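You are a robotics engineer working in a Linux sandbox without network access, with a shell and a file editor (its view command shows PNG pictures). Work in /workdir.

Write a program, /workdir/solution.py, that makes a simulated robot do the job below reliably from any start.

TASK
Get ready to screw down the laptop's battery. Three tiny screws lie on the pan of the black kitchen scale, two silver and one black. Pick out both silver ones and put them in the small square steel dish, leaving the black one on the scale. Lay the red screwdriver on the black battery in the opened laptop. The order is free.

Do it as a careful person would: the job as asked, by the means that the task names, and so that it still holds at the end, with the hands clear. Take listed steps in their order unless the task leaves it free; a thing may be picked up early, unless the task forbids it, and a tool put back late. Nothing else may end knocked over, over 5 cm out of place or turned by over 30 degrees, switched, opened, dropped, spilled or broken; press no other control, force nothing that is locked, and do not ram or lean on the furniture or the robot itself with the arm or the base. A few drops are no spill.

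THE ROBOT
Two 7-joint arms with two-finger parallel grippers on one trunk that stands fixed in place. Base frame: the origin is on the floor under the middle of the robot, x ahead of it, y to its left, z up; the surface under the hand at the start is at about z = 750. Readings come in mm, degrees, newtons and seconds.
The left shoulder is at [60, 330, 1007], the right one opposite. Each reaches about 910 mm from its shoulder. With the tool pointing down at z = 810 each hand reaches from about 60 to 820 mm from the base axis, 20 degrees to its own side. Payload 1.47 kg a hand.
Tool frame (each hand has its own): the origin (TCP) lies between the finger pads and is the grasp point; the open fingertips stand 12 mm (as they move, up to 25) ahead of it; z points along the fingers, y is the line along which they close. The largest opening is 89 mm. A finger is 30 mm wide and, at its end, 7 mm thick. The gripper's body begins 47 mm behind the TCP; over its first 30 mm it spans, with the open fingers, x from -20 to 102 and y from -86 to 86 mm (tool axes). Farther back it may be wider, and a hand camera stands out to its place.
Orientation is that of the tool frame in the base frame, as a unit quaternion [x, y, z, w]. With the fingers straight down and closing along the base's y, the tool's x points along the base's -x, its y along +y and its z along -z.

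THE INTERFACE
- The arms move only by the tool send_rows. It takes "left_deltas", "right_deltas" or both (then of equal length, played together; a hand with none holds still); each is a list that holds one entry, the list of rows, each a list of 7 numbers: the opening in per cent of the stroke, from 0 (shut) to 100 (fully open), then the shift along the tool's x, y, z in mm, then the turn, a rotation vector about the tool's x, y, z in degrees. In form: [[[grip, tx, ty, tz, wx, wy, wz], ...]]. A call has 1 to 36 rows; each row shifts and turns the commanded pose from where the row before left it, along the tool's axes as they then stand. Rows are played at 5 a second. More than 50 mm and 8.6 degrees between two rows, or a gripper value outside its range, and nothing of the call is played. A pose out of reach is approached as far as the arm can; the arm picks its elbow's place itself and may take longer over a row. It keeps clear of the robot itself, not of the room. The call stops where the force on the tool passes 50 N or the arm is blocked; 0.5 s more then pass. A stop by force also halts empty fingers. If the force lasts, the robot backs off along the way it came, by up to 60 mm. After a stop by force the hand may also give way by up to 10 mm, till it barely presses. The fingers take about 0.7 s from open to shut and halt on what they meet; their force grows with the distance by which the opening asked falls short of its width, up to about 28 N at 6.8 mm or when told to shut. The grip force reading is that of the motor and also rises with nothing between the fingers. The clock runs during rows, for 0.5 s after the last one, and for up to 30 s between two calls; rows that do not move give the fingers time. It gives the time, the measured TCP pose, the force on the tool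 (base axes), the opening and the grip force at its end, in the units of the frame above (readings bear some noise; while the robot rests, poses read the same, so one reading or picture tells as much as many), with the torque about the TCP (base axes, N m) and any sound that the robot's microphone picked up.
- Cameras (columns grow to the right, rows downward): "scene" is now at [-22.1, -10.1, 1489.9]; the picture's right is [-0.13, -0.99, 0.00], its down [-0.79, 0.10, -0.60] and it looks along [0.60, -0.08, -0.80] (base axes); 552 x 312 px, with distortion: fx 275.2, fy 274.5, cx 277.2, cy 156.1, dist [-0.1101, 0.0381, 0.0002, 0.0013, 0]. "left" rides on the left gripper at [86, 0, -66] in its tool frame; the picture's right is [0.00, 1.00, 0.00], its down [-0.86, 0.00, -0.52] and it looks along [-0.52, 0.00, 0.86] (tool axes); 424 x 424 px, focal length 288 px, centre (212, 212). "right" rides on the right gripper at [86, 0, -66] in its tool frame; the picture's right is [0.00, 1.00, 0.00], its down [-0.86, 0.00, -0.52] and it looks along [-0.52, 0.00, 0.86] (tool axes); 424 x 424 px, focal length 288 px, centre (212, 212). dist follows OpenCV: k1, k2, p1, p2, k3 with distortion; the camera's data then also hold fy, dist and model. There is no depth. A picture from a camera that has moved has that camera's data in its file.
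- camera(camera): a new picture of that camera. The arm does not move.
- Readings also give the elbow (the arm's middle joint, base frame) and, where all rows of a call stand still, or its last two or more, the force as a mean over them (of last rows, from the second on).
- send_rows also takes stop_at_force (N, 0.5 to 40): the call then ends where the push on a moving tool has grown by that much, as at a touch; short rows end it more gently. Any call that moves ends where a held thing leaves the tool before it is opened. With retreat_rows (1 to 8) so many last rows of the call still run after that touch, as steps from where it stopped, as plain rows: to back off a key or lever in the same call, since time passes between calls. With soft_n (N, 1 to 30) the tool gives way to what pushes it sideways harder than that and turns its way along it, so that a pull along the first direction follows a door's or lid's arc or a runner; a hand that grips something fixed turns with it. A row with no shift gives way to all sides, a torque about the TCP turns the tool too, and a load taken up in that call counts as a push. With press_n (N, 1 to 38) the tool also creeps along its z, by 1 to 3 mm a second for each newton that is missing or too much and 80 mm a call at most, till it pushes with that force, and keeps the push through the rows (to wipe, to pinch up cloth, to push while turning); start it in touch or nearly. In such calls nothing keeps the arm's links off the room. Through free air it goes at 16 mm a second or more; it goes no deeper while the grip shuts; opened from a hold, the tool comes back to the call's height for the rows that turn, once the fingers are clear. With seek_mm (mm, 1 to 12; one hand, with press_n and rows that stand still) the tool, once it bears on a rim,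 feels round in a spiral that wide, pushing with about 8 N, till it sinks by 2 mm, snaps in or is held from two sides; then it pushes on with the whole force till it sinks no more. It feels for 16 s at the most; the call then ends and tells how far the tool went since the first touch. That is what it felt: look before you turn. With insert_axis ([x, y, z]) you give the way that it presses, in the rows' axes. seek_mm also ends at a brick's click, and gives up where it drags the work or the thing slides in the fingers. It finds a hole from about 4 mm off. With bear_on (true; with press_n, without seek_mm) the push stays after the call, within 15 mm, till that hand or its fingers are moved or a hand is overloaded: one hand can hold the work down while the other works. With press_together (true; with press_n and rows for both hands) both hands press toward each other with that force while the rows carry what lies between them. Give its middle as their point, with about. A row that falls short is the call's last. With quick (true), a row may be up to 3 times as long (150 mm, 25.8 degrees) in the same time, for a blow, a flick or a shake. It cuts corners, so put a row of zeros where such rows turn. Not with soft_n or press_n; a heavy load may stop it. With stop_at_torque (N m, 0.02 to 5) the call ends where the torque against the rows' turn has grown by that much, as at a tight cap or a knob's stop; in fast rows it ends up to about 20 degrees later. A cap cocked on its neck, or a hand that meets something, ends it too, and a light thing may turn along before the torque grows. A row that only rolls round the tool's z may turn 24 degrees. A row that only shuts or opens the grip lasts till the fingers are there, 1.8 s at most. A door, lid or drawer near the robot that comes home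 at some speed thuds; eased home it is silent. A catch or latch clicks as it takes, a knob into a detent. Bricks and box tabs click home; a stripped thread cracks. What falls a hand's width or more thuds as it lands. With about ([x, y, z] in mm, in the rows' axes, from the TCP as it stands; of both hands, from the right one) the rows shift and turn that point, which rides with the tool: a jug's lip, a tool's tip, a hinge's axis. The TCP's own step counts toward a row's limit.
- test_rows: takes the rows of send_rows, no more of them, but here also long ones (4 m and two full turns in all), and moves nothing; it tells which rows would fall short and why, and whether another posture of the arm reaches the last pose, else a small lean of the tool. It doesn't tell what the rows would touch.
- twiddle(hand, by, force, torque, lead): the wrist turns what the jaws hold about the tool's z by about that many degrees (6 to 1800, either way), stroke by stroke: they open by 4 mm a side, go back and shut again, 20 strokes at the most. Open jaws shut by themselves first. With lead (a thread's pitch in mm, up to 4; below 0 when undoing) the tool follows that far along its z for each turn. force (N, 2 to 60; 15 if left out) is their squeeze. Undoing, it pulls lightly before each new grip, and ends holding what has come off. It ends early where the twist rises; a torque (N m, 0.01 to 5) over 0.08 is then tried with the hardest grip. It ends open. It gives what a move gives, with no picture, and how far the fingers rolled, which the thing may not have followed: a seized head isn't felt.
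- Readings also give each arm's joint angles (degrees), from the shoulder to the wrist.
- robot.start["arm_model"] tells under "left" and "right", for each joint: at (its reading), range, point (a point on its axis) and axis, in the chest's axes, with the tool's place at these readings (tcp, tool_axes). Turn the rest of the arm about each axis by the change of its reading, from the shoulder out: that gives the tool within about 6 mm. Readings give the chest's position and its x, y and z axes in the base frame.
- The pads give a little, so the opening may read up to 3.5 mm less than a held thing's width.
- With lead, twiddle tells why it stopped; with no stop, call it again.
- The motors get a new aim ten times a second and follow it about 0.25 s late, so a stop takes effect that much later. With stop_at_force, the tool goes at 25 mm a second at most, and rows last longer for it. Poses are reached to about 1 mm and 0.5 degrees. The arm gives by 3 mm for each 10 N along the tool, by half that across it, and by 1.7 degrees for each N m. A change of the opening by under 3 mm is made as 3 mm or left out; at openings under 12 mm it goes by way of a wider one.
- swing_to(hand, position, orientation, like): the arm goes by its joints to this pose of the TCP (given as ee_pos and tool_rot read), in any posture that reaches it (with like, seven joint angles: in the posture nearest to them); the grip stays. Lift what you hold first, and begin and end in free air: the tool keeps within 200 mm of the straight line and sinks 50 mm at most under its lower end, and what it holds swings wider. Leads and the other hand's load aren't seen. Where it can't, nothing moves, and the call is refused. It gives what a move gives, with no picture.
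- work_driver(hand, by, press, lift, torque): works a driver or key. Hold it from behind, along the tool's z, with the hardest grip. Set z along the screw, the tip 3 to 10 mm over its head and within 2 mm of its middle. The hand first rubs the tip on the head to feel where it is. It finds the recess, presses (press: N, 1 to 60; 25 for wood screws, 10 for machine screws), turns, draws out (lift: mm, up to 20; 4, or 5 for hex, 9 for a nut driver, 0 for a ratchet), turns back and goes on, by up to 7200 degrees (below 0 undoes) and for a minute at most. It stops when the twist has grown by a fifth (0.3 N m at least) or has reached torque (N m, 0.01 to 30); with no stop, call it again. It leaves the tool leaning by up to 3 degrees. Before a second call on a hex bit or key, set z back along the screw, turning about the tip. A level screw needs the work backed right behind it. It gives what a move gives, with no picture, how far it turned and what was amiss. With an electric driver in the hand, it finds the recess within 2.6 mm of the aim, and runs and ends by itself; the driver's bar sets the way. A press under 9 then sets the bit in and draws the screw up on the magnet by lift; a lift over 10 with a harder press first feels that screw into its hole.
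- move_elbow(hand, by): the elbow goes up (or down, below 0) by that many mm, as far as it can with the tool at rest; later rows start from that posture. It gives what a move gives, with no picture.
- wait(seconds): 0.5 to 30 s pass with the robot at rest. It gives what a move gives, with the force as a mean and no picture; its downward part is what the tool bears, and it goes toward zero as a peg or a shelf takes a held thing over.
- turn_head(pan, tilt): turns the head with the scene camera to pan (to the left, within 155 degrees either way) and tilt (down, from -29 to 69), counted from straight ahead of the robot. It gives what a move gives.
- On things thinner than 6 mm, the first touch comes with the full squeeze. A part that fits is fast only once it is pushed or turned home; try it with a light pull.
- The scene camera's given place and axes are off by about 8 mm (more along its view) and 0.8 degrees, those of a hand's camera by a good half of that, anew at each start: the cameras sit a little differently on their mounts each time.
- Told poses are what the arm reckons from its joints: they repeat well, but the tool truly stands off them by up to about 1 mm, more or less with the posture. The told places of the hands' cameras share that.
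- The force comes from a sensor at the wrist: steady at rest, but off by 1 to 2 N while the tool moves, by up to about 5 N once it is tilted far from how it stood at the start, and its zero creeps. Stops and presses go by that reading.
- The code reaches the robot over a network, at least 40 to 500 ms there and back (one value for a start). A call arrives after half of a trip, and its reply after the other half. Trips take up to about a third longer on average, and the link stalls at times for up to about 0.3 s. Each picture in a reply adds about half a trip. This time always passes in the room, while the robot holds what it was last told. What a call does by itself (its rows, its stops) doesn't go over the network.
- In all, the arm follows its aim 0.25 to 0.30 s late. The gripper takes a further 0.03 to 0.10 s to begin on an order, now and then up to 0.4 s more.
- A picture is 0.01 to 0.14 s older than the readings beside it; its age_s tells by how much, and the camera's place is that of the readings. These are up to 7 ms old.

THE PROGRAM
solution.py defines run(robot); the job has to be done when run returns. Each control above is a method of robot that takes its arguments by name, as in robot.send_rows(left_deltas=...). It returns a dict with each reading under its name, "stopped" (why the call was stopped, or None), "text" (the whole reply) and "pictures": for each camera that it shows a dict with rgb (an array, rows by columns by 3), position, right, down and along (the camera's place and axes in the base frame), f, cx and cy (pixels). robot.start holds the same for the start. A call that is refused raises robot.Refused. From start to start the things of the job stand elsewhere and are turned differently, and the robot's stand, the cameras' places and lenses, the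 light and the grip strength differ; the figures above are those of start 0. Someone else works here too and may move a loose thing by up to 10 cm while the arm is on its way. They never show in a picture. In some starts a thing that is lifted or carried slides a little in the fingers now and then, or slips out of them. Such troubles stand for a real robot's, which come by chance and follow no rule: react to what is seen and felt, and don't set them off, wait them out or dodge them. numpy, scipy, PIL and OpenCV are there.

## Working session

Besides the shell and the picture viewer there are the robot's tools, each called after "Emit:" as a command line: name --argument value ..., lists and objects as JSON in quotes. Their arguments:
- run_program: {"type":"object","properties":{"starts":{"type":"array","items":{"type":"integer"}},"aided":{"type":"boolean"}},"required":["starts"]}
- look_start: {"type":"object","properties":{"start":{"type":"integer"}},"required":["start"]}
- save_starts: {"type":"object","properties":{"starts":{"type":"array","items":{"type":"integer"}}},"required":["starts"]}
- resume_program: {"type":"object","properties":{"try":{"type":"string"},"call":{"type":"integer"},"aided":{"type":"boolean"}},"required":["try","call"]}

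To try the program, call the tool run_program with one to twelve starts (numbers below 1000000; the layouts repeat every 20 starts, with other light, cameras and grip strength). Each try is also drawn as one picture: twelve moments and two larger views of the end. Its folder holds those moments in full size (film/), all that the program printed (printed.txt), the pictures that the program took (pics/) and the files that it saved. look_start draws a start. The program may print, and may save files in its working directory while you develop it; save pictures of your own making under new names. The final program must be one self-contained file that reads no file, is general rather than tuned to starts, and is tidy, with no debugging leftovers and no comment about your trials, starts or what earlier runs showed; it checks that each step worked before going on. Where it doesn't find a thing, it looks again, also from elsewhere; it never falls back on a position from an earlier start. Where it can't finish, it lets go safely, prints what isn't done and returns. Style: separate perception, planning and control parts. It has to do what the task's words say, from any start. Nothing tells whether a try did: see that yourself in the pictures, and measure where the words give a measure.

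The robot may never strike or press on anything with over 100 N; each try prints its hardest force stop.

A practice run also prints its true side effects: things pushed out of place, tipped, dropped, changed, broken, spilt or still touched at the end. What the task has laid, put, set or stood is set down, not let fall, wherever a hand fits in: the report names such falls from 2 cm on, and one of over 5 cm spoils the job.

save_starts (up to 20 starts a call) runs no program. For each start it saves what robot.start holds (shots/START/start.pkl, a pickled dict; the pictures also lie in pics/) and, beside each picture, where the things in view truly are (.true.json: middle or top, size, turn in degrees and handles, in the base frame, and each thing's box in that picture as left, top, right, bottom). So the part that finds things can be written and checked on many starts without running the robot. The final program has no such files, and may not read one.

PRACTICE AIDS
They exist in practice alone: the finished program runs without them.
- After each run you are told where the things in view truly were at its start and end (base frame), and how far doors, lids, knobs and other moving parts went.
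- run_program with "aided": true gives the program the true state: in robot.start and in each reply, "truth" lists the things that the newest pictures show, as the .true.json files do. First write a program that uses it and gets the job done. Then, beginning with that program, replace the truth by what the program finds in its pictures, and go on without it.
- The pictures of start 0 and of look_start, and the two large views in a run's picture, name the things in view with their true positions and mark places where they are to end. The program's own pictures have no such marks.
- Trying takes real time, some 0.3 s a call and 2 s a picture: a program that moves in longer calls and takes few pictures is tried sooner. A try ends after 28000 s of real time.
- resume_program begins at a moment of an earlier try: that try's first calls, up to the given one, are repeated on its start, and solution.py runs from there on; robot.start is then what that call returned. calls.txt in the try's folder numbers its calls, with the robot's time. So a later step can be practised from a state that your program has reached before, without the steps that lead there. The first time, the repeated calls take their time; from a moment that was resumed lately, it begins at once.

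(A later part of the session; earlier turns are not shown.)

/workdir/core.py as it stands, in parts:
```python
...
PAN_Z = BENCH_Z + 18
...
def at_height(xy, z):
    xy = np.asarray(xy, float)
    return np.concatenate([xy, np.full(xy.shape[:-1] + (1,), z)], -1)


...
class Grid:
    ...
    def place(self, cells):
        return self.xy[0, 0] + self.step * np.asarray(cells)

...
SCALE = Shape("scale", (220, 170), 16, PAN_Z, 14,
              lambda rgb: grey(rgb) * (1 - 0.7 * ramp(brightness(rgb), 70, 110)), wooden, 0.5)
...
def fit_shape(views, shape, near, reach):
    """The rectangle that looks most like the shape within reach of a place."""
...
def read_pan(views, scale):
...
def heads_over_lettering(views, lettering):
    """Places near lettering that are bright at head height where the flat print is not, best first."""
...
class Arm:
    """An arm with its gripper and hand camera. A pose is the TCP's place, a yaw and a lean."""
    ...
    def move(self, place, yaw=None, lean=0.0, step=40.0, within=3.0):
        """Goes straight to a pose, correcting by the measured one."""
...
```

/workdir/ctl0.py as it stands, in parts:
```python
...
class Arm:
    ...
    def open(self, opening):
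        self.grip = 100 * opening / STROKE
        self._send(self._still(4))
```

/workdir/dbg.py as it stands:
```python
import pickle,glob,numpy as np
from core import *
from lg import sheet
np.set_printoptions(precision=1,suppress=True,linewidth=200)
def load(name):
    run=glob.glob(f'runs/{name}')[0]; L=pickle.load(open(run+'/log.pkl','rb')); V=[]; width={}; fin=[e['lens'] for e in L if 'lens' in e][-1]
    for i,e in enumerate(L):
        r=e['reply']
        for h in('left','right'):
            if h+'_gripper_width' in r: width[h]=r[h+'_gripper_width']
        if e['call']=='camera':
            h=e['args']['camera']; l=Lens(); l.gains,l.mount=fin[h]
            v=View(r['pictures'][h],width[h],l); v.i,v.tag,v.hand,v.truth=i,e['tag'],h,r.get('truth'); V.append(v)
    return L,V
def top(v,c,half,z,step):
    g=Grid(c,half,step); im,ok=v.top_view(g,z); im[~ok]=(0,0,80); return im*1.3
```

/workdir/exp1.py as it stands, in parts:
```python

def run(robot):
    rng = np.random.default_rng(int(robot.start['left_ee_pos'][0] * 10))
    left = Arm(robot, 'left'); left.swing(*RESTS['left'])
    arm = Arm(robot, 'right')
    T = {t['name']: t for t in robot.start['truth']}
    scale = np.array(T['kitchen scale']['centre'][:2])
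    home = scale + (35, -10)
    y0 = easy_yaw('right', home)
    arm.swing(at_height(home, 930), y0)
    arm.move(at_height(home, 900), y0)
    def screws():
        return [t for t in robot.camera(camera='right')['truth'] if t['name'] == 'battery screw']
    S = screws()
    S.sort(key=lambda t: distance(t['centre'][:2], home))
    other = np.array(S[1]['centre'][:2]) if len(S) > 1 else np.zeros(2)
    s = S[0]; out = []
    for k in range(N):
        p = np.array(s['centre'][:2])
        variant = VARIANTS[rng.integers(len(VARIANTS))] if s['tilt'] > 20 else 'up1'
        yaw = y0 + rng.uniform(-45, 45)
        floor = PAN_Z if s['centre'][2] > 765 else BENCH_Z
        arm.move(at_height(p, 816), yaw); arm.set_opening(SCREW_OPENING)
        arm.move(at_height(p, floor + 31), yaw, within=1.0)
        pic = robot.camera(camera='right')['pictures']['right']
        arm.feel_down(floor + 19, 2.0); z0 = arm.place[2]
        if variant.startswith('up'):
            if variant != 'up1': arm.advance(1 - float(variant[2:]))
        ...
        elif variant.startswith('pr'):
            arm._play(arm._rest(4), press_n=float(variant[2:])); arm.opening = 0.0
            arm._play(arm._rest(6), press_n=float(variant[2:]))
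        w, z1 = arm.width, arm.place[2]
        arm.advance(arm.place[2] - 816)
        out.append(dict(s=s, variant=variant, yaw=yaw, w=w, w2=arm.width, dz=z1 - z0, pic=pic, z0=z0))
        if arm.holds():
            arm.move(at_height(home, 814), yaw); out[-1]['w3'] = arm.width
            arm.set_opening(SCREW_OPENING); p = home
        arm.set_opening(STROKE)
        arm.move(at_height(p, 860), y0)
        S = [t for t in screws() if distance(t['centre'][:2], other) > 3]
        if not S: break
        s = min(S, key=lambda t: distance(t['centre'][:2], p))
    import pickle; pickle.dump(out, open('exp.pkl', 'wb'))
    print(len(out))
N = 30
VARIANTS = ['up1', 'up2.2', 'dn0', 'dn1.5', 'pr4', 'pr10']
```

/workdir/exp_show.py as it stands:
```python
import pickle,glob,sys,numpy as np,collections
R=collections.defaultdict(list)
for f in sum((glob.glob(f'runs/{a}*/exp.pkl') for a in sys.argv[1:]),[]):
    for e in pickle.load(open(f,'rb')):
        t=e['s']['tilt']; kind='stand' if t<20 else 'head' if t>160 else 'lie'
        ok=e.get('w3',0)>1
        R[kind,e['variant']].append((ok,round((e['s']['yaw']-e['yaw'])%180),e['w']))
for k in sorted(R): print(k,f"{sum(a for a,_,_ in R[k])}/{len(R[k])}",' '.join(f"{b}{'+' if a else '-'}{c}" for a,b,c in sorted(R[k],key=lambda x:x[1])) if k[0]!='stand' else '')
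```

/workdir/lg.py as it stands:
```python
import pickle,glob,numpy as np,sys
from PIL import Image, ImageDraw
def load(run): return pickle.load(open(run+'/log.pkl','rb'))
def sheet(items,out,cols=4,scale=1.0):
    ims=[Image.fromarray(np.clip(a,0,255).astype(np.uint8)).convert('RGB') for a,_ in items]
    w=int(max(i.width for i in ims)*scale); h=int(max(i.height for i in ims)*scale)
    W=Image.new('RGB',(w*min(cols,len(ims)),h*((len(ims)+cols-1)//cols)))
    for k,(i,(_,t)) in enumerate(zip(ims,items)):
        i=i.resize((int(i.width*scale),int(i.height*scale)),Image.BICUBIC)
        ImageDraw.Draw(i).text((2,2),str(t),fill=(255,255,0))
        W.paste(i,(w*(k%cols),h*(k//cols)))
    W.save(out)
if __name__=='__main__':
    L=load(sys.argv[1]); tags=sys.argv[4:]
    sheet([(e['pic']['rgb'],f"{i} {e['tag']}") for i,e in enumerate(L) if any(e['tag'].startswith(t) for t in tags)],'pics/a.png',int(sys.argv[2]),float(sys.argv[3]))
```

Emit:
run_program --starts '[0,3,7,8]' --aided true

```text
start 0: the program crashed; ended at 312 s after 234 calls; force stops 1, the hardest at 50 N; side effects: none; picture: runs/011_start0/film.png
truly, at the start (base frame, mm): steel screw dish middle [434.0, -318.0, 765.0], turned 171.0 degrees; red precision screwdriver middle [625.0, 124.0, 762.0], turned -94.0 degrees; fitted laptop battery middle [705.0, 19.0, 764.0], turned -94.0 degrees; kitchen scale tare button middle [344.0, -105.0, 769.0], slid to -0.0 (shut 0.0, open 2.0); kitchen scale middle [430.0, -50.0, 759.0], turned -90.0 degrees; red screwdriver's swivel cap middle [620.0, 49.0, 762.0], turned to -0.0 degrees (shut 0.0, open 360.0); laptop bottom cover middle [659.0, -457.0, 752.0], turned -95.0 degrees; orange screwdriver middle [728.0, -170.0, 758.0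], turned -7.0 degrees
truly, at the end (base frame, mm): battery screw middle [516.0, -78.0, 771.0], turned 143.0 degrees; steel screw dish middle [434.0, -318.0, 765.0], turned 171.0 degrees; battery screw middle [473.0, -94.0, 771.0], turned 47.0 degrees; red precision screwdriver middle [625.0, 124.0, 762.0], turned -94.0 degrees; fitted laptop battery middle [705.0, 19.0, 764.0], turned -94.0 degrees; kitchen scale middle [430.0, -50.0, 759.0], turned -90.0 degrees; odd black screw middle [408.0, -50.0, 771.0], turned -90.0 degrees; kitchen scale tare button middle [344.0, -105.0, 769.0], slid to -0.0 (shut 0.0, open 2.0); red screwdriver's swivel cap middle [620.0, 49.0, 762.0], turned to -0.0 degrees (shut 0.0, open 360.0); woven work mat middle [756.0, -27.0, 751.0], turned -90.0 degrees; foil-wrapped SSD middle [764.0, -62.0, 764.0], turned -95.0 degrees; laptop screen middle [758.0, 29.0, 754.0], turned to -0.0 degrees (shut 0.0, open 130.0); opened laptop middle [758.0, 29.0, 762.0], turned -94.0 degrees; screw box lid middle [665.0, 445.0, 855.0], turned to 125.6 degrees (shut 0.0, open 185.0); right laptop fan middle [812.0, -98.0, 766.0], turned to 0.0 degrees (shut 0.0, open 360.0); cleaning toothbrush middle [779.0, -211.0, 758.0], turned 20.0 degrees
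truly, parts that move: kitchen scale tare button slides from 0 (shut) to 2 (open) mm: -0 at the start, -0 to -0 on the way, -0 at the end; red screwdriver's swivel cap turns from 0 (shut) to 360 (open) degrees: -0 at the start, -0 to -0 on the way, -0 at the end; screw box lid turns from 0 (shut) to 185 (open) degrees: 125.6 at the start, 125.6 to 125.6 on the way, 125.6 at the end; laptop screen turns from 0 (shut) to 130 (open) degrees: -0 at the start, -0 to -0 on the way, -0 at the end; right laptop fan turns from 0 (shut) to 360 (open) degrees: 0 at the start, 0 to 0 on the way, 0 at the end; orange screwdriver's swivel cap turns from 0 (shut) to 360 (open) degrees: 0 at the start, 0 to 0 on the way, 0 at the end
Traceback (most recent call last):
  File "solution.py", line 1087, in run
    arm.move(at_height(home, 814), yaw); out[-1]['w3'] = arm.width
    ~~~~~~~~^^^^^^^^^^^^^^^^^^^^^^^^^^^
  File "solution.py", line 660, in move
    raise Trouble(self.stopped)
<run_path>.Trouble: stopped in row 3 (right hand): the held thing left the tool; the commanded pose is now the measured one

start 3: the program ran to its end; ended at 588 s after 409 calls; force stops 0; side effects: none; picture: runs/011_start3/film.png
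truly, at the start (base frame, mm): steel screw dish middle [391.0, -259.0, 765.0], turned -174.0 degrees; red precision screwdriver middle [625.0, 224.0, 762.0], turned -94.0 degrees; fitted laptop battery middle [705.0, 119.0, 764.0], turned -94.0 degrees; kitchen scale middle [430.0, 50.0, 759.0], turned -90.0 degrees; kitchen scale tare button middle [344.0, -5.0, 769.0], slid to -0.0 (shut 0.0, open 2.0); red screwdriver's swivel cap middle [620.0, 149.0, 762.0], turned to -0.0 degrees (shut 0.0, open 360.0); laptop bottom cover middle [659.0, -357.0, 752.0], turned -95.0 degrees; compartment screw box middle [701.0, 401.0, 767.0], turned -76.0 degrees; laptop screen middle [758.0, 129.0, 754.0], turned to -0.0 degrees (shut 0.0, open 130.0); opened laptop middle [758.0, 129.0, 762.0], turned -94.0 degrees
truly, at the end (base frame, mm): battery screw middle [464.0, 38.0, 771.0], turned -104.0 degrees; steel screw dish middle [391.0, -259.0, 765.0], turned -174.0 degrees; battery screw middle [503.0, 102.0, 771.0], turned 90.0 degrees; red precision screwdriver middle [625.0, 224.0, 762.0], turned -94.0 degrees; fitted laptop battery middle [705.0, 119.0, 764.0], turned -94.0 degrees; kitchen scale middle [430.0, 50.0, 759.0], turned -90.0 degrees; odd black screw middle [408.0, 50.0, 771.0], turned -90.0 degrees; kitchen scale tare button middle [344.0, -5.0, 769.0], slid to -0.0 (shut 0.0, open 2.0); red screwdriver's swivel cap middle [620.0, 149.0, 762.0], turned to -0.0 degrees (shut 0.0, open 360.0); woven work mat middle [757.0, 73.0, 751.0], turned -90.0 degrees; foil-wrapped SSD middle [764.0, 38.0, 764.0], turned -95.0 degrees; laptop screen middle [758.0, 129.0, 754.0], turned to -0.0 degrees (shut 0.0, open 130.0); opened laptop middle [758.0, 129.0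, 762.0], turned -94.0 degrees; right laptop fan middle [812.0, 2.0, 766.0], turned to 0.0 degrees (shut 0.0, open 360.0); cleaning toothbrush middle [779.0, -111.0, 758.0], turned 20.0 degrees; screw box lid middle [665.0, 545.0, 855.0], turned to 125.6 degrees (shut 0.0, open 185.0)
truly, parts that move: kitchen scale tare button slides from 0 (shut) to 2 (open) mm: -0 at the start, -0 to -0 on the way, -0 at the end; red screwdriver's swivel cap turns from 0 (shut) to 360 (open) degrees: -0 at the start, -0 to -0 on the way, -0 at the end; laptop screen turns from 0 (shut) to 130 (open) degrees: -0 at the start, -0 to -0 on the way, -0 at the end; screw box lid turns from 0 (shut) to 185 (open) degrees: 125.6 at the start, 125.6 to 125.6 on the way, 125.6 at the end; right laptop fan turns from 0 (shut) to 360 (open) degrees: 0 at the start, 0 to 0 on the way, 0 at the end; orange screwdriver's swivel cap turns from 0 (shut) to 360 (open) degrees: 0 at the start, 0 to 0 on the way, 0 at the end; left laptop fan turns from 0 (shut) to 360 (open) degrees: 0 at the start, 0 to 0 on the way, 0 at the end
30

start 7: the program ran to its end; ended at 589 s after 410 calls; force stops 2, the hardest at 50 N; side effects: none; picture: runs/011_start7/film.png
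truly, at the start (base frame, mm): steel screw dish middle [378.0, -366.0, 765.0], turned -79.0 degrees; red precision screwdriver middle [625.0, 174.0, 762.0], turned -94.0 degrees; fitted laptop battery middle [705.0, 69.0, 764.0], turned -94.0 degrees; kitchen scale middle [430.0, 0.0, 759.0], turned -90.0 degrees; kitchen scale tare button middle [344.0, -55.0, 769.0], slid to -0.0 (shut 0.0, open 2.0); red screwdriver's swivel cap middle [620.0, 99.0, 762.0], turned to -0.0 degrees (shut 0.0, open 360.0); compartment screw box middle [701.0, 351.0, 767.0], turned -76.0 degrees; screw box lid middle [665.0, 495.0, 855.0], turned to 125.6 degrees (shut 0.0, open 185.0); orange screwdriver middle [728.0, -120.0, 758.0], turned -7.0 degrees; laptop screen middle [758.0, 79.0, 754.0], turned to -0.0 degrees (shut 0.0, open 130.0); opened laptop middle [758.0, 79.0, 762.0], turned -94.0 degrees; laptop bottom cover middle [659.0, -407.0, 752.0], turned -95.0 degrees; loose rubber foot middle [766.0, -145.0, 753.0], turned 10.0 degrees; woven work mat middle [757.0, 23.0, 751.0], turned -90.0 degrees
truly, at the end (base frame, mm): battery screw middle [571.0, -31.0, 752.0], turned 58.0 degrees; steel screw dish middle [378.0, -366.0, 765.0], turned -79.0 degrees; red precision screwdriver middle [625.0, 174.0, 762.0], turned -94.0 degrees; fitted laptop battery middle [705.0, 69.0, 764.0], turned -94.0 degrees; battery screw middle [650.0, 15.0, 763.0], turned -94.0 degrees; red screwdriver's swivel cap middle [620.0, 99.0, 762.0], turned to -0.0 degrees (shut 0.0, open 360.0); kitchen scale middle [430.0, 0.0, 759.0], turned -90.0 degrees; foil-wrapped SSD middle [764.0, -12.0, 764.0], turned -95.0 degrees; woven work mat middle [757.0, 23.0, 751.0], turned -90.0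 degrees; orange screwdriver middle [728.0, -120.0, 758.0], turned -7.0 degrees; kitchen scale tare button middle [344.0, -55.0, 769.0], slid to -0.0 (shut 0.0, open 2.0); laptop screen middle [758.0, 79.0, 754.0], turned to -0.0 degrees (shut 0.0, open 130.0); opened laptop middle [758.0, 79.0, 762.0], turned -94.0 degrees; loose rubber foot middle [766.0, -145.0, 753.0], turned 10.0 degrees; cleaning toothbrush middle [779.0, -161.0, 758.0], turned 20.0 degrees; memory shield middle [835.0, 63.0, 765.0], turned -94.0 degrees
truly, parts that move: kitchen scale tare button slides from 0 (shut) to 2 (open) mm: -0 at the start, -0 to -0 on the way, -0 at the end; red screwdriver's swivel cap turns from 0 (shut) to 360 (open) degrees: -0 at the start, -0 to -0 on the way, -0 at the end; screw box lid turns from 0 (shut) to 185 (open) degrees: 125.6 at the start, 125.6 to 125.6 on the way, 125.6 at the end; laptop screen turns from 0 (shut) to 130 (open) degrees: -0 at the start, -0 to -0 on the way, -0 at the end; right laptop fan turns from 0 (shut) to 360 (open) degrees: 0 at the start, 0 to 0 on the way, 0 at the end; orange screwdriver's swivel cap turns from 0 (shut) to 360 (open) degrees: 0 at the start, 0 to 0 on the way, 0 at the end
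30

start 8: the program ran to its end; ended at 503 s after 387 calls; force stops 2, the hardest at 50 N; side effects: none; picture: runs/011_start8/film.png
truly, at the start (base frame, mm): steel screw dish middle [484.0, -400.0, 765.0], turned 6.0 degrees; red precision screwdriver middle [625.0, 174.0, 762.0], turned -94.0 degrees; fitted laptop battery middle [705.0, 69.0, 764.0], turned -94.0 degrees; laptop bottom cover middle [659.0, -407.0, 752.0], turned -95.0 degrees; kitchen scale middle [430.0, 0.0, 759.0], turned -90.0 degrees; kitchen scale tare button middle [344.0, -55.0, 769.0], slid to -0.0 (shut 0.0, open 2.0); bit holder cover middle [809.0, -327.0, 794.0], turned -90.0 degrees; red screwdriver's swivel cap middle [620.0, 99.0, 762.0], turned to -0.0 degrees (shut 0.0, open 360.0); orange screwdriver middle [728.0, -120.0, 758.0], turned -7.0 degrees; loose rubber foot middle [766.0, -145.0, 753.0], turned 10.0 degrees; cleaning toothbrush middle [779.0, -161.0, 758.0], turned 20.0 degrees; screwdriver bit holder middle [830.0, -263.0, 777.0], turned -90.0 degrees; orange screwdriver's swivel cap middle [791.0, -128.0, 761.0], turned to 0.0 degrees (shut 0.0, open 360.0)
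truly, at the end (base frame, mm): battery screw middle [462.0, -9.0, 771.0], turned -91.0 degrees; steel screw dish middle [484.0, -400.0, 765.0], turned 6.0 degrees; battery screw middle [380.0, -70.0, 771.0], turned 49.0 degrees; red precision screwdriver middle [625.0, 174.0, 762.0], turned -94.0 degrees; fitted laptop battery middle [705.0, 69.0, 764.0], turned -94.0 degrees; kitchen scale middle [430.0, 0.0, 759.0], turned -90.0 degrees; odd black screw middle [408.0, 0.0, 771.0], turned -90.0 degrees; kitchen scale tare button middle [344.0, -55.0, 769.0], slid to -0.0 (shut 0.0, open 2.0); red screwdriver's swivel cap middle [620.0, 99.0, 762.0], turned to -0.0 degrees (shut 0.0, open 360.0); woven work mat middle [757.0, 23.0, 751.0], turned -90.0 degrees; foil-wrapped SSD middle [764.0, -12.0, 764.0], turned -95.0 degrees; orange screwdriver middle [728.0, -120.0, 758.0], turned -7.0 degrees; laptop screen middle [758.0, 79.0, 754.0], turned to -0.0 degrees (shut 0.0, open 130.0); opened laptop middle [758.0, 79.0, 762.0], turned -94.0 degrees; orange screwdriver's swivel cap middle [791.0, -128.0, 761.0], turned to 0.0 degrees (shut 0.0, open 360.0); right laptop fan middle [812.0, -48.0, 766.0], turned to 0.0 degrees (shut 0.0, open 360.0)
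truly, parts that move: kitchen scale tare button slides from 0 (shut) to 2 (open) mm: -0 at the start, -0 to -0 on the way, -0 at the end; red screwdriver's swivel cap turns from 0 (shut) to 360 (open) degrees: -0 at the start, -0 to -0 on the way, -0 at the end; orange screwdriver's swivel cap turns from 0 (shut) to 360 (open) degrees: 0 at the start, 0 to 0 on the way, 0 at the end; screw box lid turns from 0 (shut) to 185 (open) degrees: 125.6 at the start, 125.6 to 125.6 on the way, 125.6 at the end; laptop screen turns from 0 (shut) to 130 (open) degrees: -0 at the start, -0 to -0 on the way, -0 at the end; right laptop fan turns from 0 (shut) to 360 (open) degrees: 0 at the start, 0 to 0 on the way, 0 at the end
30
```

```bash
cd /workdir && python exp_show.py 011; python -c "
import pickle
for e in pickle.load(open('runs/011_start0/exp.pkl','rb'))[:8]: print(e['s'],e['variant'],e['w'],e['w2'],round(e['dz'],1))"
```

```text
('head', 'dn0') 8/8 100+1.6 101+1.6 103+1.5 152+1.7 154+1.7 176+1.5 179+1.5 180+1.7
('head', 'dn1.5') 5/8 46-1.5 94+1.7 96+1.5 103-1.7 127-0.0 142+1.7 147+1.5 149+1.7
('head', 'pr10') 9/9 110+1.6 112+4.0 114+1.6 121+1.5 127+1.6 129+1.5 145+1.6 154+1.6 172+6.0
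('head', 'pr4') 4/5 94+1.6 122+1.5 136+1.5 139+1.6 160-0.0
('head', 'up1') 7/10 5-0.0 15+1.6 42-0.0 79+1.5 130+1.5 140-0.0 143+1.7 147+1.7 176+1.5 179+1.6
('head', 'up2.2') 3/7 0+1.7 1+1.6 86-1.7 110-0.0 118+1.6 158-0.0 170-0.0
('lie', 'dn0') 1/5 7-0.9 19+1.2 43-0.0 157-0.0 172-0.0
('lie', 'dn1.5') 10/12 6+1.2 19+4.9 84+4.8 85+4.5 85+4.8 97+4.8 112+4.8 120+4.8 123-0.4 138-0.0 147+6.1 169+4.4
('lie', 'pr10') 5/5 3+1.6 75+4.5 91+4.4 164+4.5 167+5.2
('lie', 'pr4') 4/4 61+4.5 85+4.8 120+4.4 162+6.0
('lie', 'up1') 3/11 8-0.0 30+1.2 33-0.0 67-0.0 72-0.0 78-0.0 123-0.0 131+1.2 155+1.2 164-0.0 172-0.0
('lie', 'up2.2') 0/1 86-0.0
('stand', 'up1') 5/5 Traceback (most recent call last):
  File "<string>", line 3, in <module>
    for e in pickle.load(open('runs/011_start0/exp.pkl','rb'))[:8]: print(e['s'],e['variant'],e['w'],e['w2'],round(e['dz'],1))
                         ~~~~^^^^^^^^^^^^^^^^^^^^^^^^^^^^^^^^
FileNotFoundError: [Errno 2] No such file or directory: 'runs/011_start0/exp.pkl'
```

```bash
cd /workdir && for s in 0 7 8; do echo == $s; grep -n -i -B3 "50 N\|force" runs/011_start$s/calls.txt | grep -v stop_at | head -5 | cut -c1-260; done; sed -n 10,26p runs/011_start7/calls.txt | cut -c1-220; python -c "
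import pickle,numpy as np
for s in (7,8,3):
  print(s)
  for e in pickle.load(open(f'runs/011_start{s}/exp.pkl','rb')): print('  ',np.int64(e['s']['centre']),e['s']['tilt'],e['variant'],e['w'],e['w2'],e.get('w3'),round(e['z0'],1),round(e['dz'],1))"
```

```text
== 0
== 7
== 8
10 15.8 s send_rows
11 17.6 s send_rows
12 18.9 s send_rows
13 20.2 s send_rows
14 22.0 s send_rows
15 24.2 s send_rows
16 26.1 s send_rows
17 26.4 s camera
18 28.4 s send_rows
19 30.5 s send_rows
20 31.7 s send_rows
21 32.9 s send_rows
22 33.2 s camera
23 35.0 s send_rows
24 36.0 s send_rows
25 37.6 s send_rows
26 40.1 s send_rows
7
   [494 -34 771] 0 up1 4.8 4.8 4.8 794.7 0.0
   [472   3 771] 180 pr10 1.6 1.6 1.6 794.6 -1.3
   [464 -10 771] 180 dn0 1.6 1.6 1.6 794.4 -0.7
   [469 -15 770] 71 dn1.5 4.4 1.2 1.2 794.6 -1.1
   [474 -24 771] 180 pr10 1.6 1.6 1.6 794.4 -1.1
   [464 -11 771] 180 pr4 1.6 1.6 1.6 794.6 -1.0
   [465 -11 771] 180 pr10 1.6 1.6 1.6 794.4 -0.9
   [464 -11 771] 180 pr10 1.6 1.6 1.6 794.4 -1.0
   [464 -10 771] 180 pr10 4.0 4.0 4.0 794.6 -1.6
   [491   3 770] 71 dn1.5 0.4 0.8 None 794.7 0.7
   [497 -11 770] 72 up1 0.0 0.0 None 794.7 1.9
   [495  -7 770] 71 dn1.5 4.8 4.8 4.8 794.6 -1.8
   [465  -9 771] 0 up1 4.8 4.8 4.8 794.5 0.0
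   [467 -13 770] 71 dn0 1.2 1.2 1.2 794.5 0.4
   [472 -23 770] 71 up1 1.2 1.2 1.2 794.5 0.3
   [466 -18 771] 180 up1 1.6 1.6 1.6 794.6 0.0
   [465 -10 771] 180 up2.2 1.6 1.6 1.6 794.5 0.9
   [470 -15 770] 68 pr10 5.2 5.2 5.2 794.4 -1.3
   [453  11 771] 180 up1 1.6 1.6 1.6 794.4 0.0
   [464 -10 771] 180 up2.2 1.6 1.6 1.6 794.4 1.2
   [465  -9 771] 180 pr10 1.6 1.6 1.6 794.6 -1.6
   [465 -11 771] 180 pr4 1.6 1.6 1.6 794.4 -0.9
   [464 -11 771] 180 pr4 0.0 0.0 None 794.6 2.6
   [462  -9 771] 180 dn0 1.6 1.6 1.6 794.5 -0.6
   [465 -11 771] 180 pr10 6.0 6.0 6.0 794.6 -1.5
   [465 -17 770] 72 pr10 1.6 1.2 1.2 794.6 -0.3
   [469 -26 770] 71 pr4 4.4 4.4 4.4 794.5 -1.7
   [446 -14 770] 71 pr10 4.4 4.4 4.4 794.7 -1.8
   [476  13 770] 72 up1 0.0 0.0 None 794.6 2.0
   [567 -29 752] 72 up1 0.0 0.0 None 776.7 2.0
8
   [430  -4 771] 0 up1 4.9 4.9 4.9 793.5 0.0
   [464 -11 771] 0 up1 4.3 4.3 4.3 793.3 0.0
   [472 -14 770] 71 dn0 0.0 0.0 None 793.2 2.2
   [472 -12 770] 71 up1 0.0 0.0 None 793.3 2.1
   [470 -12 770] 71 dn1.5 0.0 0.0 None 793.1 2.2
   [467 -12 770] 72 dn0 0.0 0.0 None 793.5 2.0
   [467 -10 770] 72 dn0 0.0 0.0 None 793.4 2.1
   [467  -8 770] 72 up1 1.2 1.2 1.2 793.5 0.5
   [476 -10 770] 72 dn1.5 4.9 4.9 4.9 793.3 -1.3
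   [484 -10 771] 180 dn0 1.7 1.7 1.7 793.4 -0.7
   [466 -10 771] 180 up2.2 0.0 0.0 None 793.4 3.0
   [463 -11 771] 180 dn0 1.7 1.7 1.7 793.3 -0.9
   [466 -10 771] 180 dn0 1.7 1.7 1.7 793.5 -0.8
   [465 -11 771] 180 up2.2 0.0 0.0 None 793.2 3.2
   [465 -11 771] 180 up1 1.7 1.7 1.7 793.6 -0.1
   [466 -10 771] 180 up2.2 1.7 1.7 1.7 793.4 1.1
   [465 -11 771] 180 dn1.5 1.7 1.7 1.7 793.3 -0.7
   [472  -8 770] 71 dn0 0.9 0.9 None 793.7 0.6
   [451  -2 770] 72 up1 0.0 0.0 None 793.5 2.3
   [451   0 770] 72 up2.2 0.0 0.0 None 793.6 2.3
   [450  -1 770] 71 up1 0.0 0.0 None 793.5 2.1
   [449  -2 770] 72 up1 0.0 0.0 None 793.5 2.2
   [447   0 770] 72 dn1.5 6.1 6.1 6.1 793.4 -1.3
   [464 -30 771] 180 dn1.5 0.0 0.0 None 793.5 2.8
   [464 -30 771] 180 up1 0.0 0.0 None 793.7 2.7
   [463 -30 771] 180 dn1.5 1.7 0.0 None 793.5 -0.7
   [462 -30 771] 180 up1 1.7 1.7 1.7 793.4 0.0
   [465 -10 771] 180 dn1.5 1.7 1.7 1.7 793.4 -0.7
   [466 -10 771] 180 dn1.5 1.7 1.7 1.7 793.3 -0.8
   [465 -10 771] 180 up2.2 1.7 0.0 None 793.5 1.1
3
   [522  -4 771] 0 up1 4.8 4.8 4.8 794.0 0.0
   [463  49 770] 71 up1 1.2 1.2 1.2 794.1 0.5
   [460  55 771] 180 pr4 1.5 1.5 1.5 794.1 -0.8
   [464  40 771] 180 dn1.5 1.5 0.0 None 794.3 -0.7
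   [465  40 771] 180 up1 1.5 1.5 1.5 794.2 0.0
   [466  40 771] 180 up1 0.0 0.0 None 794.1 3.1
   [467  40 771] 180 up1 1.5 1.5 1.5 794.1 0.0
   [463  40 771] 180 dn0 1.5 1.5 1.5 794.2 1.0
   [466  40 771] 180 dn1.5 1.5 1.5 1.5 794.2 0.9
   [470  37 770] 71 dn1.5 4.8 4.8 4.8 794.0 -1.5
   [460  41 770] 71 pr10 4.5 4.5 4.5 794.2 -1.5
   [459  46 770] 71 pr4 4.5 4.5 4.5 794.1 -1.6
   [460  44 770] 72 pr10 4.5 4.5 4.5 794.3 -1.8
   [460  46 770] 71 pr4 6.0 6.0 6.0 794.1 -1.6
   [450  52 770] 72 dn1.5 4.8 4.8 4.8 794.2 -1.6
   [476  46 771] 180 up1 1.5 1.5 1.5 794.1 0.0
   [466  40 771] 180 dn1.5 1.5 1.5 1.5 794.0 -0.7
   [465  40 771] 180 pr10 1.5 1.5 1.5 794.0 -0.9
   [464  38 771] 180 pr4 1.5 1.5 1.5 794.1 -1.1
   [465  39 771] 180 pr10 1.5 1.5 1.5 794.1 -1.0
   [464  39 771] 180 up2.2 0.0 0.0 None 794.1 3.1
   [463  37 771] 180 dn0 1.5 1.5 1.5 794.2 -1.0
   [464  40 771] 180 up1 0.0 0.0 None 794.3 2.8
   [464  41 771] 180 dn0 1.5 1.5 1.5 794.0 -0.6
   [466  44 770] 72 up1 0.0 0.0 None 794.2 1.9
   [462  44 770] 72 dn1.5 1.2 1.2 1.2 794.2 0.2
   [453  54 770] 71 dn1.5 4.8 4.8 4.8 794.0 -1.4
   [451  32 770] 72 pr4 4.8 4.8 4.8 794.3 -1.9
   [485  39 770] 71 dn1.5 4.5 4.5 4.5 794.0 -1.4
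   [451  52 770] 71 dn1.5 4.8 4.8 4.8 794.1 -1.6
```

```bash
cd /workdir && python - <<'E'
s=open('exp1.py').read()
s=s.replace("def run(robot):\n","""_note0 = Arm._note
STATE = ['']
def _note1(self, reply):
    _note0(self, reply)
    if self.stopped and 'as much as was asked' not in self.stopped:
        import inspect
        print('STOP', STATE[0], [f.function for f in inspect.stack(0)[2:4]], self.place, self.width, reply['right_wrist_force'], self.stopped[:120])
Arm._note = _note1
def run(robot):
""")
s=s.replace(" if s['tilt'] > 20 else 'up1'","; STATE[0] = (variant, s['tilt'])")
s=s.replace("""            arm.move(at_height(home, 814), yaw); out[-1]['w3'] = arm.width
""","""            try: arm.move(at_height(home + (0, 30 * rng.uniform(-1, 1)), 814), yaw)
            except Trouble: pass
            out[-1]['w3'] = arm.width
""").replace("p = home\n","p = arm.place[:2]\n")
s=s.replace("['up1', 'up2.2', 'dn0', 'dn1.5', 'pr4', 'pr10']","['dn3', 'pr7', 'pr12']").replace("N = 30","N = 36")
open('exp1.py','w').write(s)
E
cat core.py exp1.py > solution.py
```

```text
(no output)
```

Emit:
run_program --starts '[0,7,8]' --aided true

```text
start 0: the program ran to its end; ended at 717 s after 504 calls; force stops 1, the hardest at 50 N; side effects: none; picture: runs/012_start0/film.png
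truly, at the start (base frame, mm): steel screw dish middle [434.0, -318.0, 765.0], turned 171.0 degrees; red precision screwdriver middle [625.0, 124.0, 762.0], turned -94.0 degrees; fitted laptop battery middle [705.0, 19.0, 764.0], turned -94.0 degrees; kitchen scale tare button middle [344.0, -105.0, 769.0], slid to -0.0 (shut 0.0, open 2.0); kitchen scale middle [430.0, -50.0, 759.0], turned -90.0 degrees; red screwdriver's swivel cap middle [620.0, 49.0, 762.0], turned to -0.0 degrees (shut 0.0, open 360.0); laptop bottom cover middle [659.0, -457.0, 752.0], turned -95.0 degrees; orange screwdriver middle [728.0, -170.0, 758.0], turned -7.0 degrees
truly, at the end (base frame, mm): battery screw middle [516.0, -78.0, 771.0], turned 143.0 degrees; steel screw dish middle [434.0, -318.0, 765.0], turned 171.0 degrees; battery screw middle [467.0, -89.0, 770.0], turned -158.0 degrees; red precision screwdriver middle [625.0, 124.0, 762.0], turned -94.0 degrees; fitted laptop battery middle [705.0, 19.0, 764.0], turned -94.0 degrees; kitchen scale middle [430.0, -50.0, 759.0], turned -90.0 degrees; odd black screw middle [408.0, -50.0, 771.0], turned -90.0 degrees; kitchen scale tare button middle [344.0, -105.0, 769.0], slid to -0.0 (shut 0.0, open 2.0); red screwdriver's swivel cap middle [620.0, 49.0, 762.0], turned to -0.0 degrees (shut 0.0, open 360.0); foil-wrapped SSD middle [764.0, -62.0, 764.0], turned -95.0 degrees; woven work mat middle [756.0, -27.0, 751.0], turned -90.0 degrees; laptop screen middle [758.0, 29.0, 754.0], turned to -0.0 degrees (shut 0.0, open 130.0); opened laptop middle [758.0, 29.0, 762.0], turned -94.0 degrees; screw box lid middle [665.0, 445.0, 855.0], turned to 125.6 degrees (shut 0.0, open 185.0); cleaning toothbrush middle [779.0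, -211.0, 758.0], turned 20.0 degrees; right laptop fan middle [812.0, -98.0, 766.0], turned to 0.0 degrees (shut 0.0, open 360.0)
truly, parts that move: kitchen scale tare button slides from 0 (shut) to 2 (open) mm: -0 at the start, -0 to -0 on the way, -0 at the end; red screwdriver's swivel cap turns from 0 (shut) to 360 (open) degrees: -0 at the start, -0 to -0 on the way, -0 at the end; screw box lid turns from 0 (shut) to 185 (open) degrees: 125.6 at the start, 125.6 to 125.6 on the way, 125.6 at the end; laptop screen turns from 0 (shut) to 130 (open) degrees: -0 at the start, -0 to -0 on the way, -0 at the end; right laptop fan turns from 0 (shut) to 360 (open) degrees: 0 at the start, 0 to 0 on the way, 0 at the end; orange screwdriver's swivel cap turns from 0 (shut) to 360 (open) degrees: 0 at the start, 0 to 0 on the way, 0 at the end
STOP ('dn3', 180) ['advance', 'run'] [464.4 -87.  813. ] 0.0 [0.3, 0.1, 0.0] stopped in row 3 (right hand): the held thing left the tool; the commanded pose is now the measured one
STOP ('dn3', 180) ['advance', 'run'] [449.7 -72.9 811.7] 0.0 [0.1, 0.2, 0.0] stopped in row 3 (right hand): the held thing left the tool; the commanded pose is now the measured one
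STOP ('dn3', 180) ['set_opening', 'run'] [463.7 -70.8 793.5] 1.5 [1.0, 0.0, 1.9] stopped in row 1 (right hand): the force on the tool passed its limit at 50 N (the readings are from after the stop); th
36

start 7: the program ran to its end; ended at 735 s after 510 calls; force stops 3, the hardest at 50 N; side effects: none; picture: runs/012_start7/film.png
truly, at the start (base frame, mm): steel screw dish middle [378.0, -366.0, 765.0], turned -79.0 degrees; red precision screwdriver middle [625.0, 174.0, 762.0], turned -94.0 degrees; fitted laptop battery middle [705.0, 69.0, 764.0], turned -94.0 degrees; kitchen scale middle [430.0, 0.0, 759.0], turned -90.0 degrees; kitchen scale tare button middle [344.0, -55.0, 769.0], slid to -0.0 (shut 0.0, open 2.0); red screwdriver's swivel cap middle [620.0, 99.0, 762.0], turned to -0.0 degrees (shut 0.0, open 360.0); compartment screw box middle [701.0, 351.0, 767.0], turned -76.0 degrees; screw box lid middle [665.0, 495.0, 855.0], turned to 125.6 degrees (shut 0.0, open 185.0); orange screwdriver middle [728.0, -120.0, 758.0], turned -7.0 degrees; laptop screen middle [758.0, 79.0, 754.0], turned to -0.0 degrees (shut 0.0, open 130.0); opened laptop middle [758.0, 79.0, 762.0], turned -94.0 degrees; laptop bottom cover middle [659.0, -407.0, 752.0], turned -95.0 degrees; loose rubber foot middle [766.0, -145.0, 753.0], turned 10.0 degrees; woven work mat middle [757.0, 23.0, 751.0], turned -90.0 degrees
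truly, at the end (base frame, mm): battery screw middle [469.0, -1.0, 770.0], turned -55.0 degrees; steel screw dish middle [378.0, -366.0, 765.0], turned -79.0 degrees; battery screw middle [486.0, 75.0, 771.0], turned 65.0 degrees; red precision screwdriver middle [625.0, 174.0, 762.0], turned -94.0 degrees; fitted laptop battery middle [705.0, 69.0, 764.0], turned -94.0 degrees; kitchen scale middle [430.0, 0.0, 759.0], turned -90.0 degrees; odd black screw middle [408.0, 0.0, 771.0], turned -90.0 degrees; kitchen scale tare button middle [344.0, -55.0, 769.0], slid to -0.0 (shut 0.0, open 2.0); red screwdriver's swivel cap middle [620.0, 99.0, 762.0], turned to -0.0 degrees (shut 0.0, open 360.0); woven work mat middle [757.0, 23.0, 751.0], turned -90.0 degrees; foil-wrapped SSD middle [764.0, -12.0, 764.0], turned -95.0 degrees; orange screwdriver middle [728.0, -120.0, 758.0], turned -7.0 degrees; laptop screen middle [758.0, 79.0, 754.0], turned to -0.0 degrees (shut 0.0, open 130.0); opened laptop middle [758.0, 79.0, 762.0], turned -94.0 degrees; loose rubber foot middle [766.0, -145.0, 753.0], turned 10.0 degrees; screw box lid middle [665.0, 495.0, 855.0], turned to 125.6 degrees (shut 0.0, open 185.0)
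truly, parts that move: kitchen scale tare button slides from 0 (shut) to 2 (open) mm: -0 at the start, -0 to -0 on the way, -0 at the end; red screwdriver's swivel cap turns from 0 (shut) to 360 (open) degrees: -0 at the start, -0 to -0 on the way, -0 at the end; screw box lid turns from 0 (shut) to 185 (open) degrees: 125.6 at the start, 125.6 to 125.6 on the way, 125.6 at the end; laptop screen turns from 0 (shut) to 130 (open) degrees: -0 at the start, -0 to -0 on the way, -0 at the end; right laptop fan turns from 0 (shut) to 360 (open) degrees: 0 at the start, 0 to 0 on the way, 0 at the end; orange screwdriver's swivel cap turns from 0 (shut) to 360 (open) degrees: 0 at the start, 0 to 0 on the way, 0 at the end
STOP ('pr12', 71) ['advance', 'run'] [468.9  10.3 809. ] 0.0 [0.2, -0.1, 0.1] stopped in row 3 (right hand): the held thing left the tool; the commanded pose is now the measured one
STOP ('pr12', 180) ['run', '<module>'] [465.5  -4.7 793.7] 1.6 [-0.8, -0.2, 2.4] stopped in row 1 (right hand): the force on the tool passed its limit at 50 N (the readings are from after the stop); th
STOP ('dn3', 71) ['set_opening', 'run'] [463.3   1.9 796.8] 0.0 [-0.6, 0.4, 5.7] stopped in row 1 (right hand): the force on the tool passed its limit at 50 N (the readings are from after the stop); th
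STOP ('dn3', 71) ['advance', 'run'] [4.628e+02 6.000e-01 8.133e+02] 0.0 [0.2, 0.2, 0.3] stopped in row 2 (right hand): the held thing left the tool; the commanded pose is now the measured one
STOP ('pr12', 180) ['run', '<module>'] [464.3  17.4 793.8] 1.6 [0.3, -0.3, 1.2] stopped in row 1 (right hand): the force on the tool passed its limit at 50 N (the readings are from after the stop); th
36

start 8: the program ran to its end; ended at 704 s after 505 calls; force stops 0; side effects: none; picture: runs/012_start8/film.png
truly, at the start (base frame, mm): steel screw dish middle [484.0, -400.0, 765.0], turned 6.0 degrees; red precision screwdriver middle [625.0, 174.0, 762.0], turned -94.0 degrees; fitted laptop battery middle [705.0, 69.0, 764.0], turned -94.0 degrees; laptop bottom cover middle [659.0, -407.0, 752.0], turned -95.0 degrees; kitchen scale middle [430.0, 0.0, 759.0], turned -90.0 degrees; kitchen scale tare button middle [344.0, -55.0, 769.0], slid to -0.0 (shut 0.0, open 2.0); bit holder cover middle [809.0, -327.0, 794.0], turned -90.0 degrees; red screwdriver's swivel cap middle [620.0, 99.0, 762.0], turned to -0.0 degrees (shut 0.0, open 360.0); orange screwdriver middle [728.0, -120.0, 758.0], turned -7.0 degrees; loose rubber foot middle [766.0, -145.0, 753.0], turned 10.0 degrees; cleaning toothbrush middle [779.0, -161.0, 758.0], turned 20.0 degrees; screwdriver bit holder middle [830.0, -263.0, 777.0], turned -90.0 degrees; orange screwdriver's swivel cap middle [791.0, -128.0, 761.0], turned to 0.0 degrees (shut 0.0, open 360.0)
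truly, at the end (base frame, mm): battery screw middle [464.0, 1.0, 771.0], turned 25.0 degrees; steel screw dish middle [484.0, -400.0, 765.0], turned 6.0 degrees; battery screw middle [380.0, -70.0, 771.0], turned 49.0 degrees; red precision screwdriver middle [625.0, 174.0, 762.0], turned -94.0 degrees; fitted laptop battery middle [705.0, 69.0, 764.0], turned -94.0 degrees; kitchen scale middle [430.0, 0.0, 759.0], turned -90.0 degrees; odd black screw middle [408.0, 0.0, 771.0], turned -90.0 degrees; kitchen scale tare button middle [344.0, -55.0, 769.0], slid to -0.0 (shut 0.0, open 2.0); red screwdriver's swivel cap middle [620.0, 99.0, 762.0], turned to -0.0 degrees (shut 0.0, open 360.0); woven work mat middle [757.0, 23.0, 751.0], turned -90.0 degrees; foil-wrapped SSD middle [764.0, -12.0, 764.0], turned -95.0 degrees; laptop screen middle [758.0, 79.0, 754.0], turned to -0.0 degrees (shut 0.0, open 130.0); orange screwdriver middle [728.0, -120.0, 758.0], turned -7.0 degrees; opened laptop middle [758.0, 79.0, 762.0], turned -94.0 degrees; right laptop fan middle [812.0, -48.0, 766.0], turned to 0.0 degrees (shut 0.0, open 360.0); screw box lid middle [665.0, 495.0, 855.0], turned to 125.6 degrees (shut 0.0, open 185.0)
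truly, parts that move: kitchen scale tare button slides from 0 (shut) to 2 (open) mm: -0 at the start, -0 to -0 on the way, -0 at the end; red screwdriver's swivel cap turns from 0 (shut) to 360 (open) degrees: -0 at the start, -0 to -0 on the way, -0 at the end; orange screwdriver's swivel cap turns from 0 (shut) to 360 (open) degrees: 0 at the start, 0 to 0 on the way, 0 at the end; screw box lid turns from 0 (shut) to 185 (open) degrees: 125.6 at the start, 125.6 to 125.6 on the way, 125.6 at the end; laptop screen turns from 0 (shut) to 130 (open) degrees: -0 at the start, -0 to -0 on the way, -0 at the end; right laptop fan turns from 0 (shut) to 360 (open) degrees: 0 at the start, 0 to 0 on the way, 0 at the end
STOP ('pr7', 72) ['advance', 'run'] [467.7  -3.8 807.6] 0.0 [0.2, 0.2, 0.6] stopped in row 3 (right hand): the held thing left the tool; the commanded pose is now the measured one
STOP ('dn3', 71) ['advance', 'run'] [469.8  -5.1 810.5] 0.0 [-0.1, 0.2, 0.4] stopped in row 3 (right hand): the held thing left the tool; the commanded pose is now the measured one
STOP ('pr7', 72) ['advance', 'run'] [470.8  -5.6 806.5] 0.0 [-0.3, 0.1, 0.5] stopped in row 3 (right hand): the held thing left the tool; the commanded pose is now the measured one
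36
```

```bash
cd /workdir && python exp_show.py 012
```

```text
('head', 'dn3') 17/19 2+1.7 3+1.5 4+1.5 30+1.7 39+1.5 46-1.5 57+1.5 92+1.6 94+1.7 105+1.7 110+1.6 111-1.5 119+1.5 124+1.6 124+1.6 142+1.6 153+1.6 157+1.6 163+1.5
('head', 'pr12') 21/21 6+1.5 17+4.0 18+3.5 25+1.5 29+1.7 33+1.7 55+1.7 73+3.2 96+1.6 110+1.6 111+1.6 111+1.6 124+1.6 144+1.5 145+1.7 150+1.6 150+1.5 153+1.5 159+1.5 162+1.5 176+1.5
('head', 'pr7') 13/13 12+1.7 34+1.7 38+1.5 38+1.7 52+1.5 89+1.5 106+1.6 107+1.6 115+1.6 136+1.5 138+1.6 157+1.6 171+3.2
('lie', 'dn3') 12/14 7+4.5 8+6.0 23+0.8 30-0.0 56+4.3 66-0.0 75+4.3 91+4.4 114+4.8 141+4.4 146+6.1 149+6.0 158+5.2 159+4.3
('lie', 'pr12') 14/15 0+5.2 42+4.3 45+1.2 69+6.1 87+4.3 90+4.4 95+4.5 97+4.8 125+4.9 126+4.8 127-4.4 127+5.2 141+4.4 144+5.2 169+5.2
('lie', 'pr7') 17/19 0+5.2 7+6.1 17-0.0 24+5.2 26-0.0 33+4.8 37+4.3 47+5.2 55+4.5 69+4.8 77+4.4 78+4.4 107+4.3 109+4.9 111+4.8 117+4.5 159+5.6 177+6.1 180+4.3
('stand', 'dn3') 4/4 
('stand', 'pr12') 1/1 
('stand', 'pr7') 2/2 
```

```bash
cd /workdir && cat > t6.py <<'E'
from dbg import *
import core,sys
pk=core.peaks; LOG=[]
def spy(scores,grid,least,most=6):
    P=pk(scores,grid,0.0,4); LOG.append(([(np.round(p).astype(int).tolist(),round(float(scores[tuple(np.round((p-grid.xy[0,0])/grid.step).astype(int))]),2)) for p in P],scores)); return pk(scores,grid,least,most)
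core.peaks=spy
items=[]
for n in sys.argv[1:]:
    L,V=load(n); D=[v for v in V if v.tag.startswith('look<look_from<_choose_screw')][:5]
    if not D: continue
    c=np.mean([v.told_at[:2] for v in D],0)
    P=[v for v in V if '_look_at_pan' in v.tag and v.i<D[0].i][-4:]; sc=fit_shape(P,SCALE,np.mean([v.told_at[:2] for v in P],0),60); pan=read_pan(P,sc)
    heads_over_lettering(D,pan.lettering[0]); print(n,pan.lettering,LOG[-1][0])
    for v in D: items.append((top(v,pan.lettering[0],36,PAN_Z+5,0.3),f'{n[-2:]} {v.i}'))
    items.append((cv2.resize(np.dstack([LOG[-1][1]*600]*3),(241,241)),'score'))
sheet(items,'pics/a.png',6,1.0)
E
python t6.py 010_start65 009_start65 009_start61 009_start66 007_start25
```

```text
010_start65 [array([519.5, -50.5])] [([521, -35], 0.22), ([516, -30], 0.06), ([515, -39], 0.03), ([524, -29], 0.03)]
009_start65 [array([519., -51.])] [([515, -52], 0.32), ([521, -35], 0.08), ([520, -65], 0.06), ([520, -57], 0.06)]
009_start61 [array([570.7,  -1.8])] [([577, -19], 0.59), ([569, 14], 0.07), ([571, 21], 0.04), ([569, 7], 0.04)]
009_start66 [array([569.7,  51.2])] [([573, 64], 0.19), ([571, 70], 0.05), ([570, 37], 0.03), ([566, 66], 0.03)]
007_start25 [array([521.1, -48.5])] [([517, -50], 0.21), ([525, -63], 0.04), ([526, -40], 0.03), ([527, -57], 0.02)]
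```

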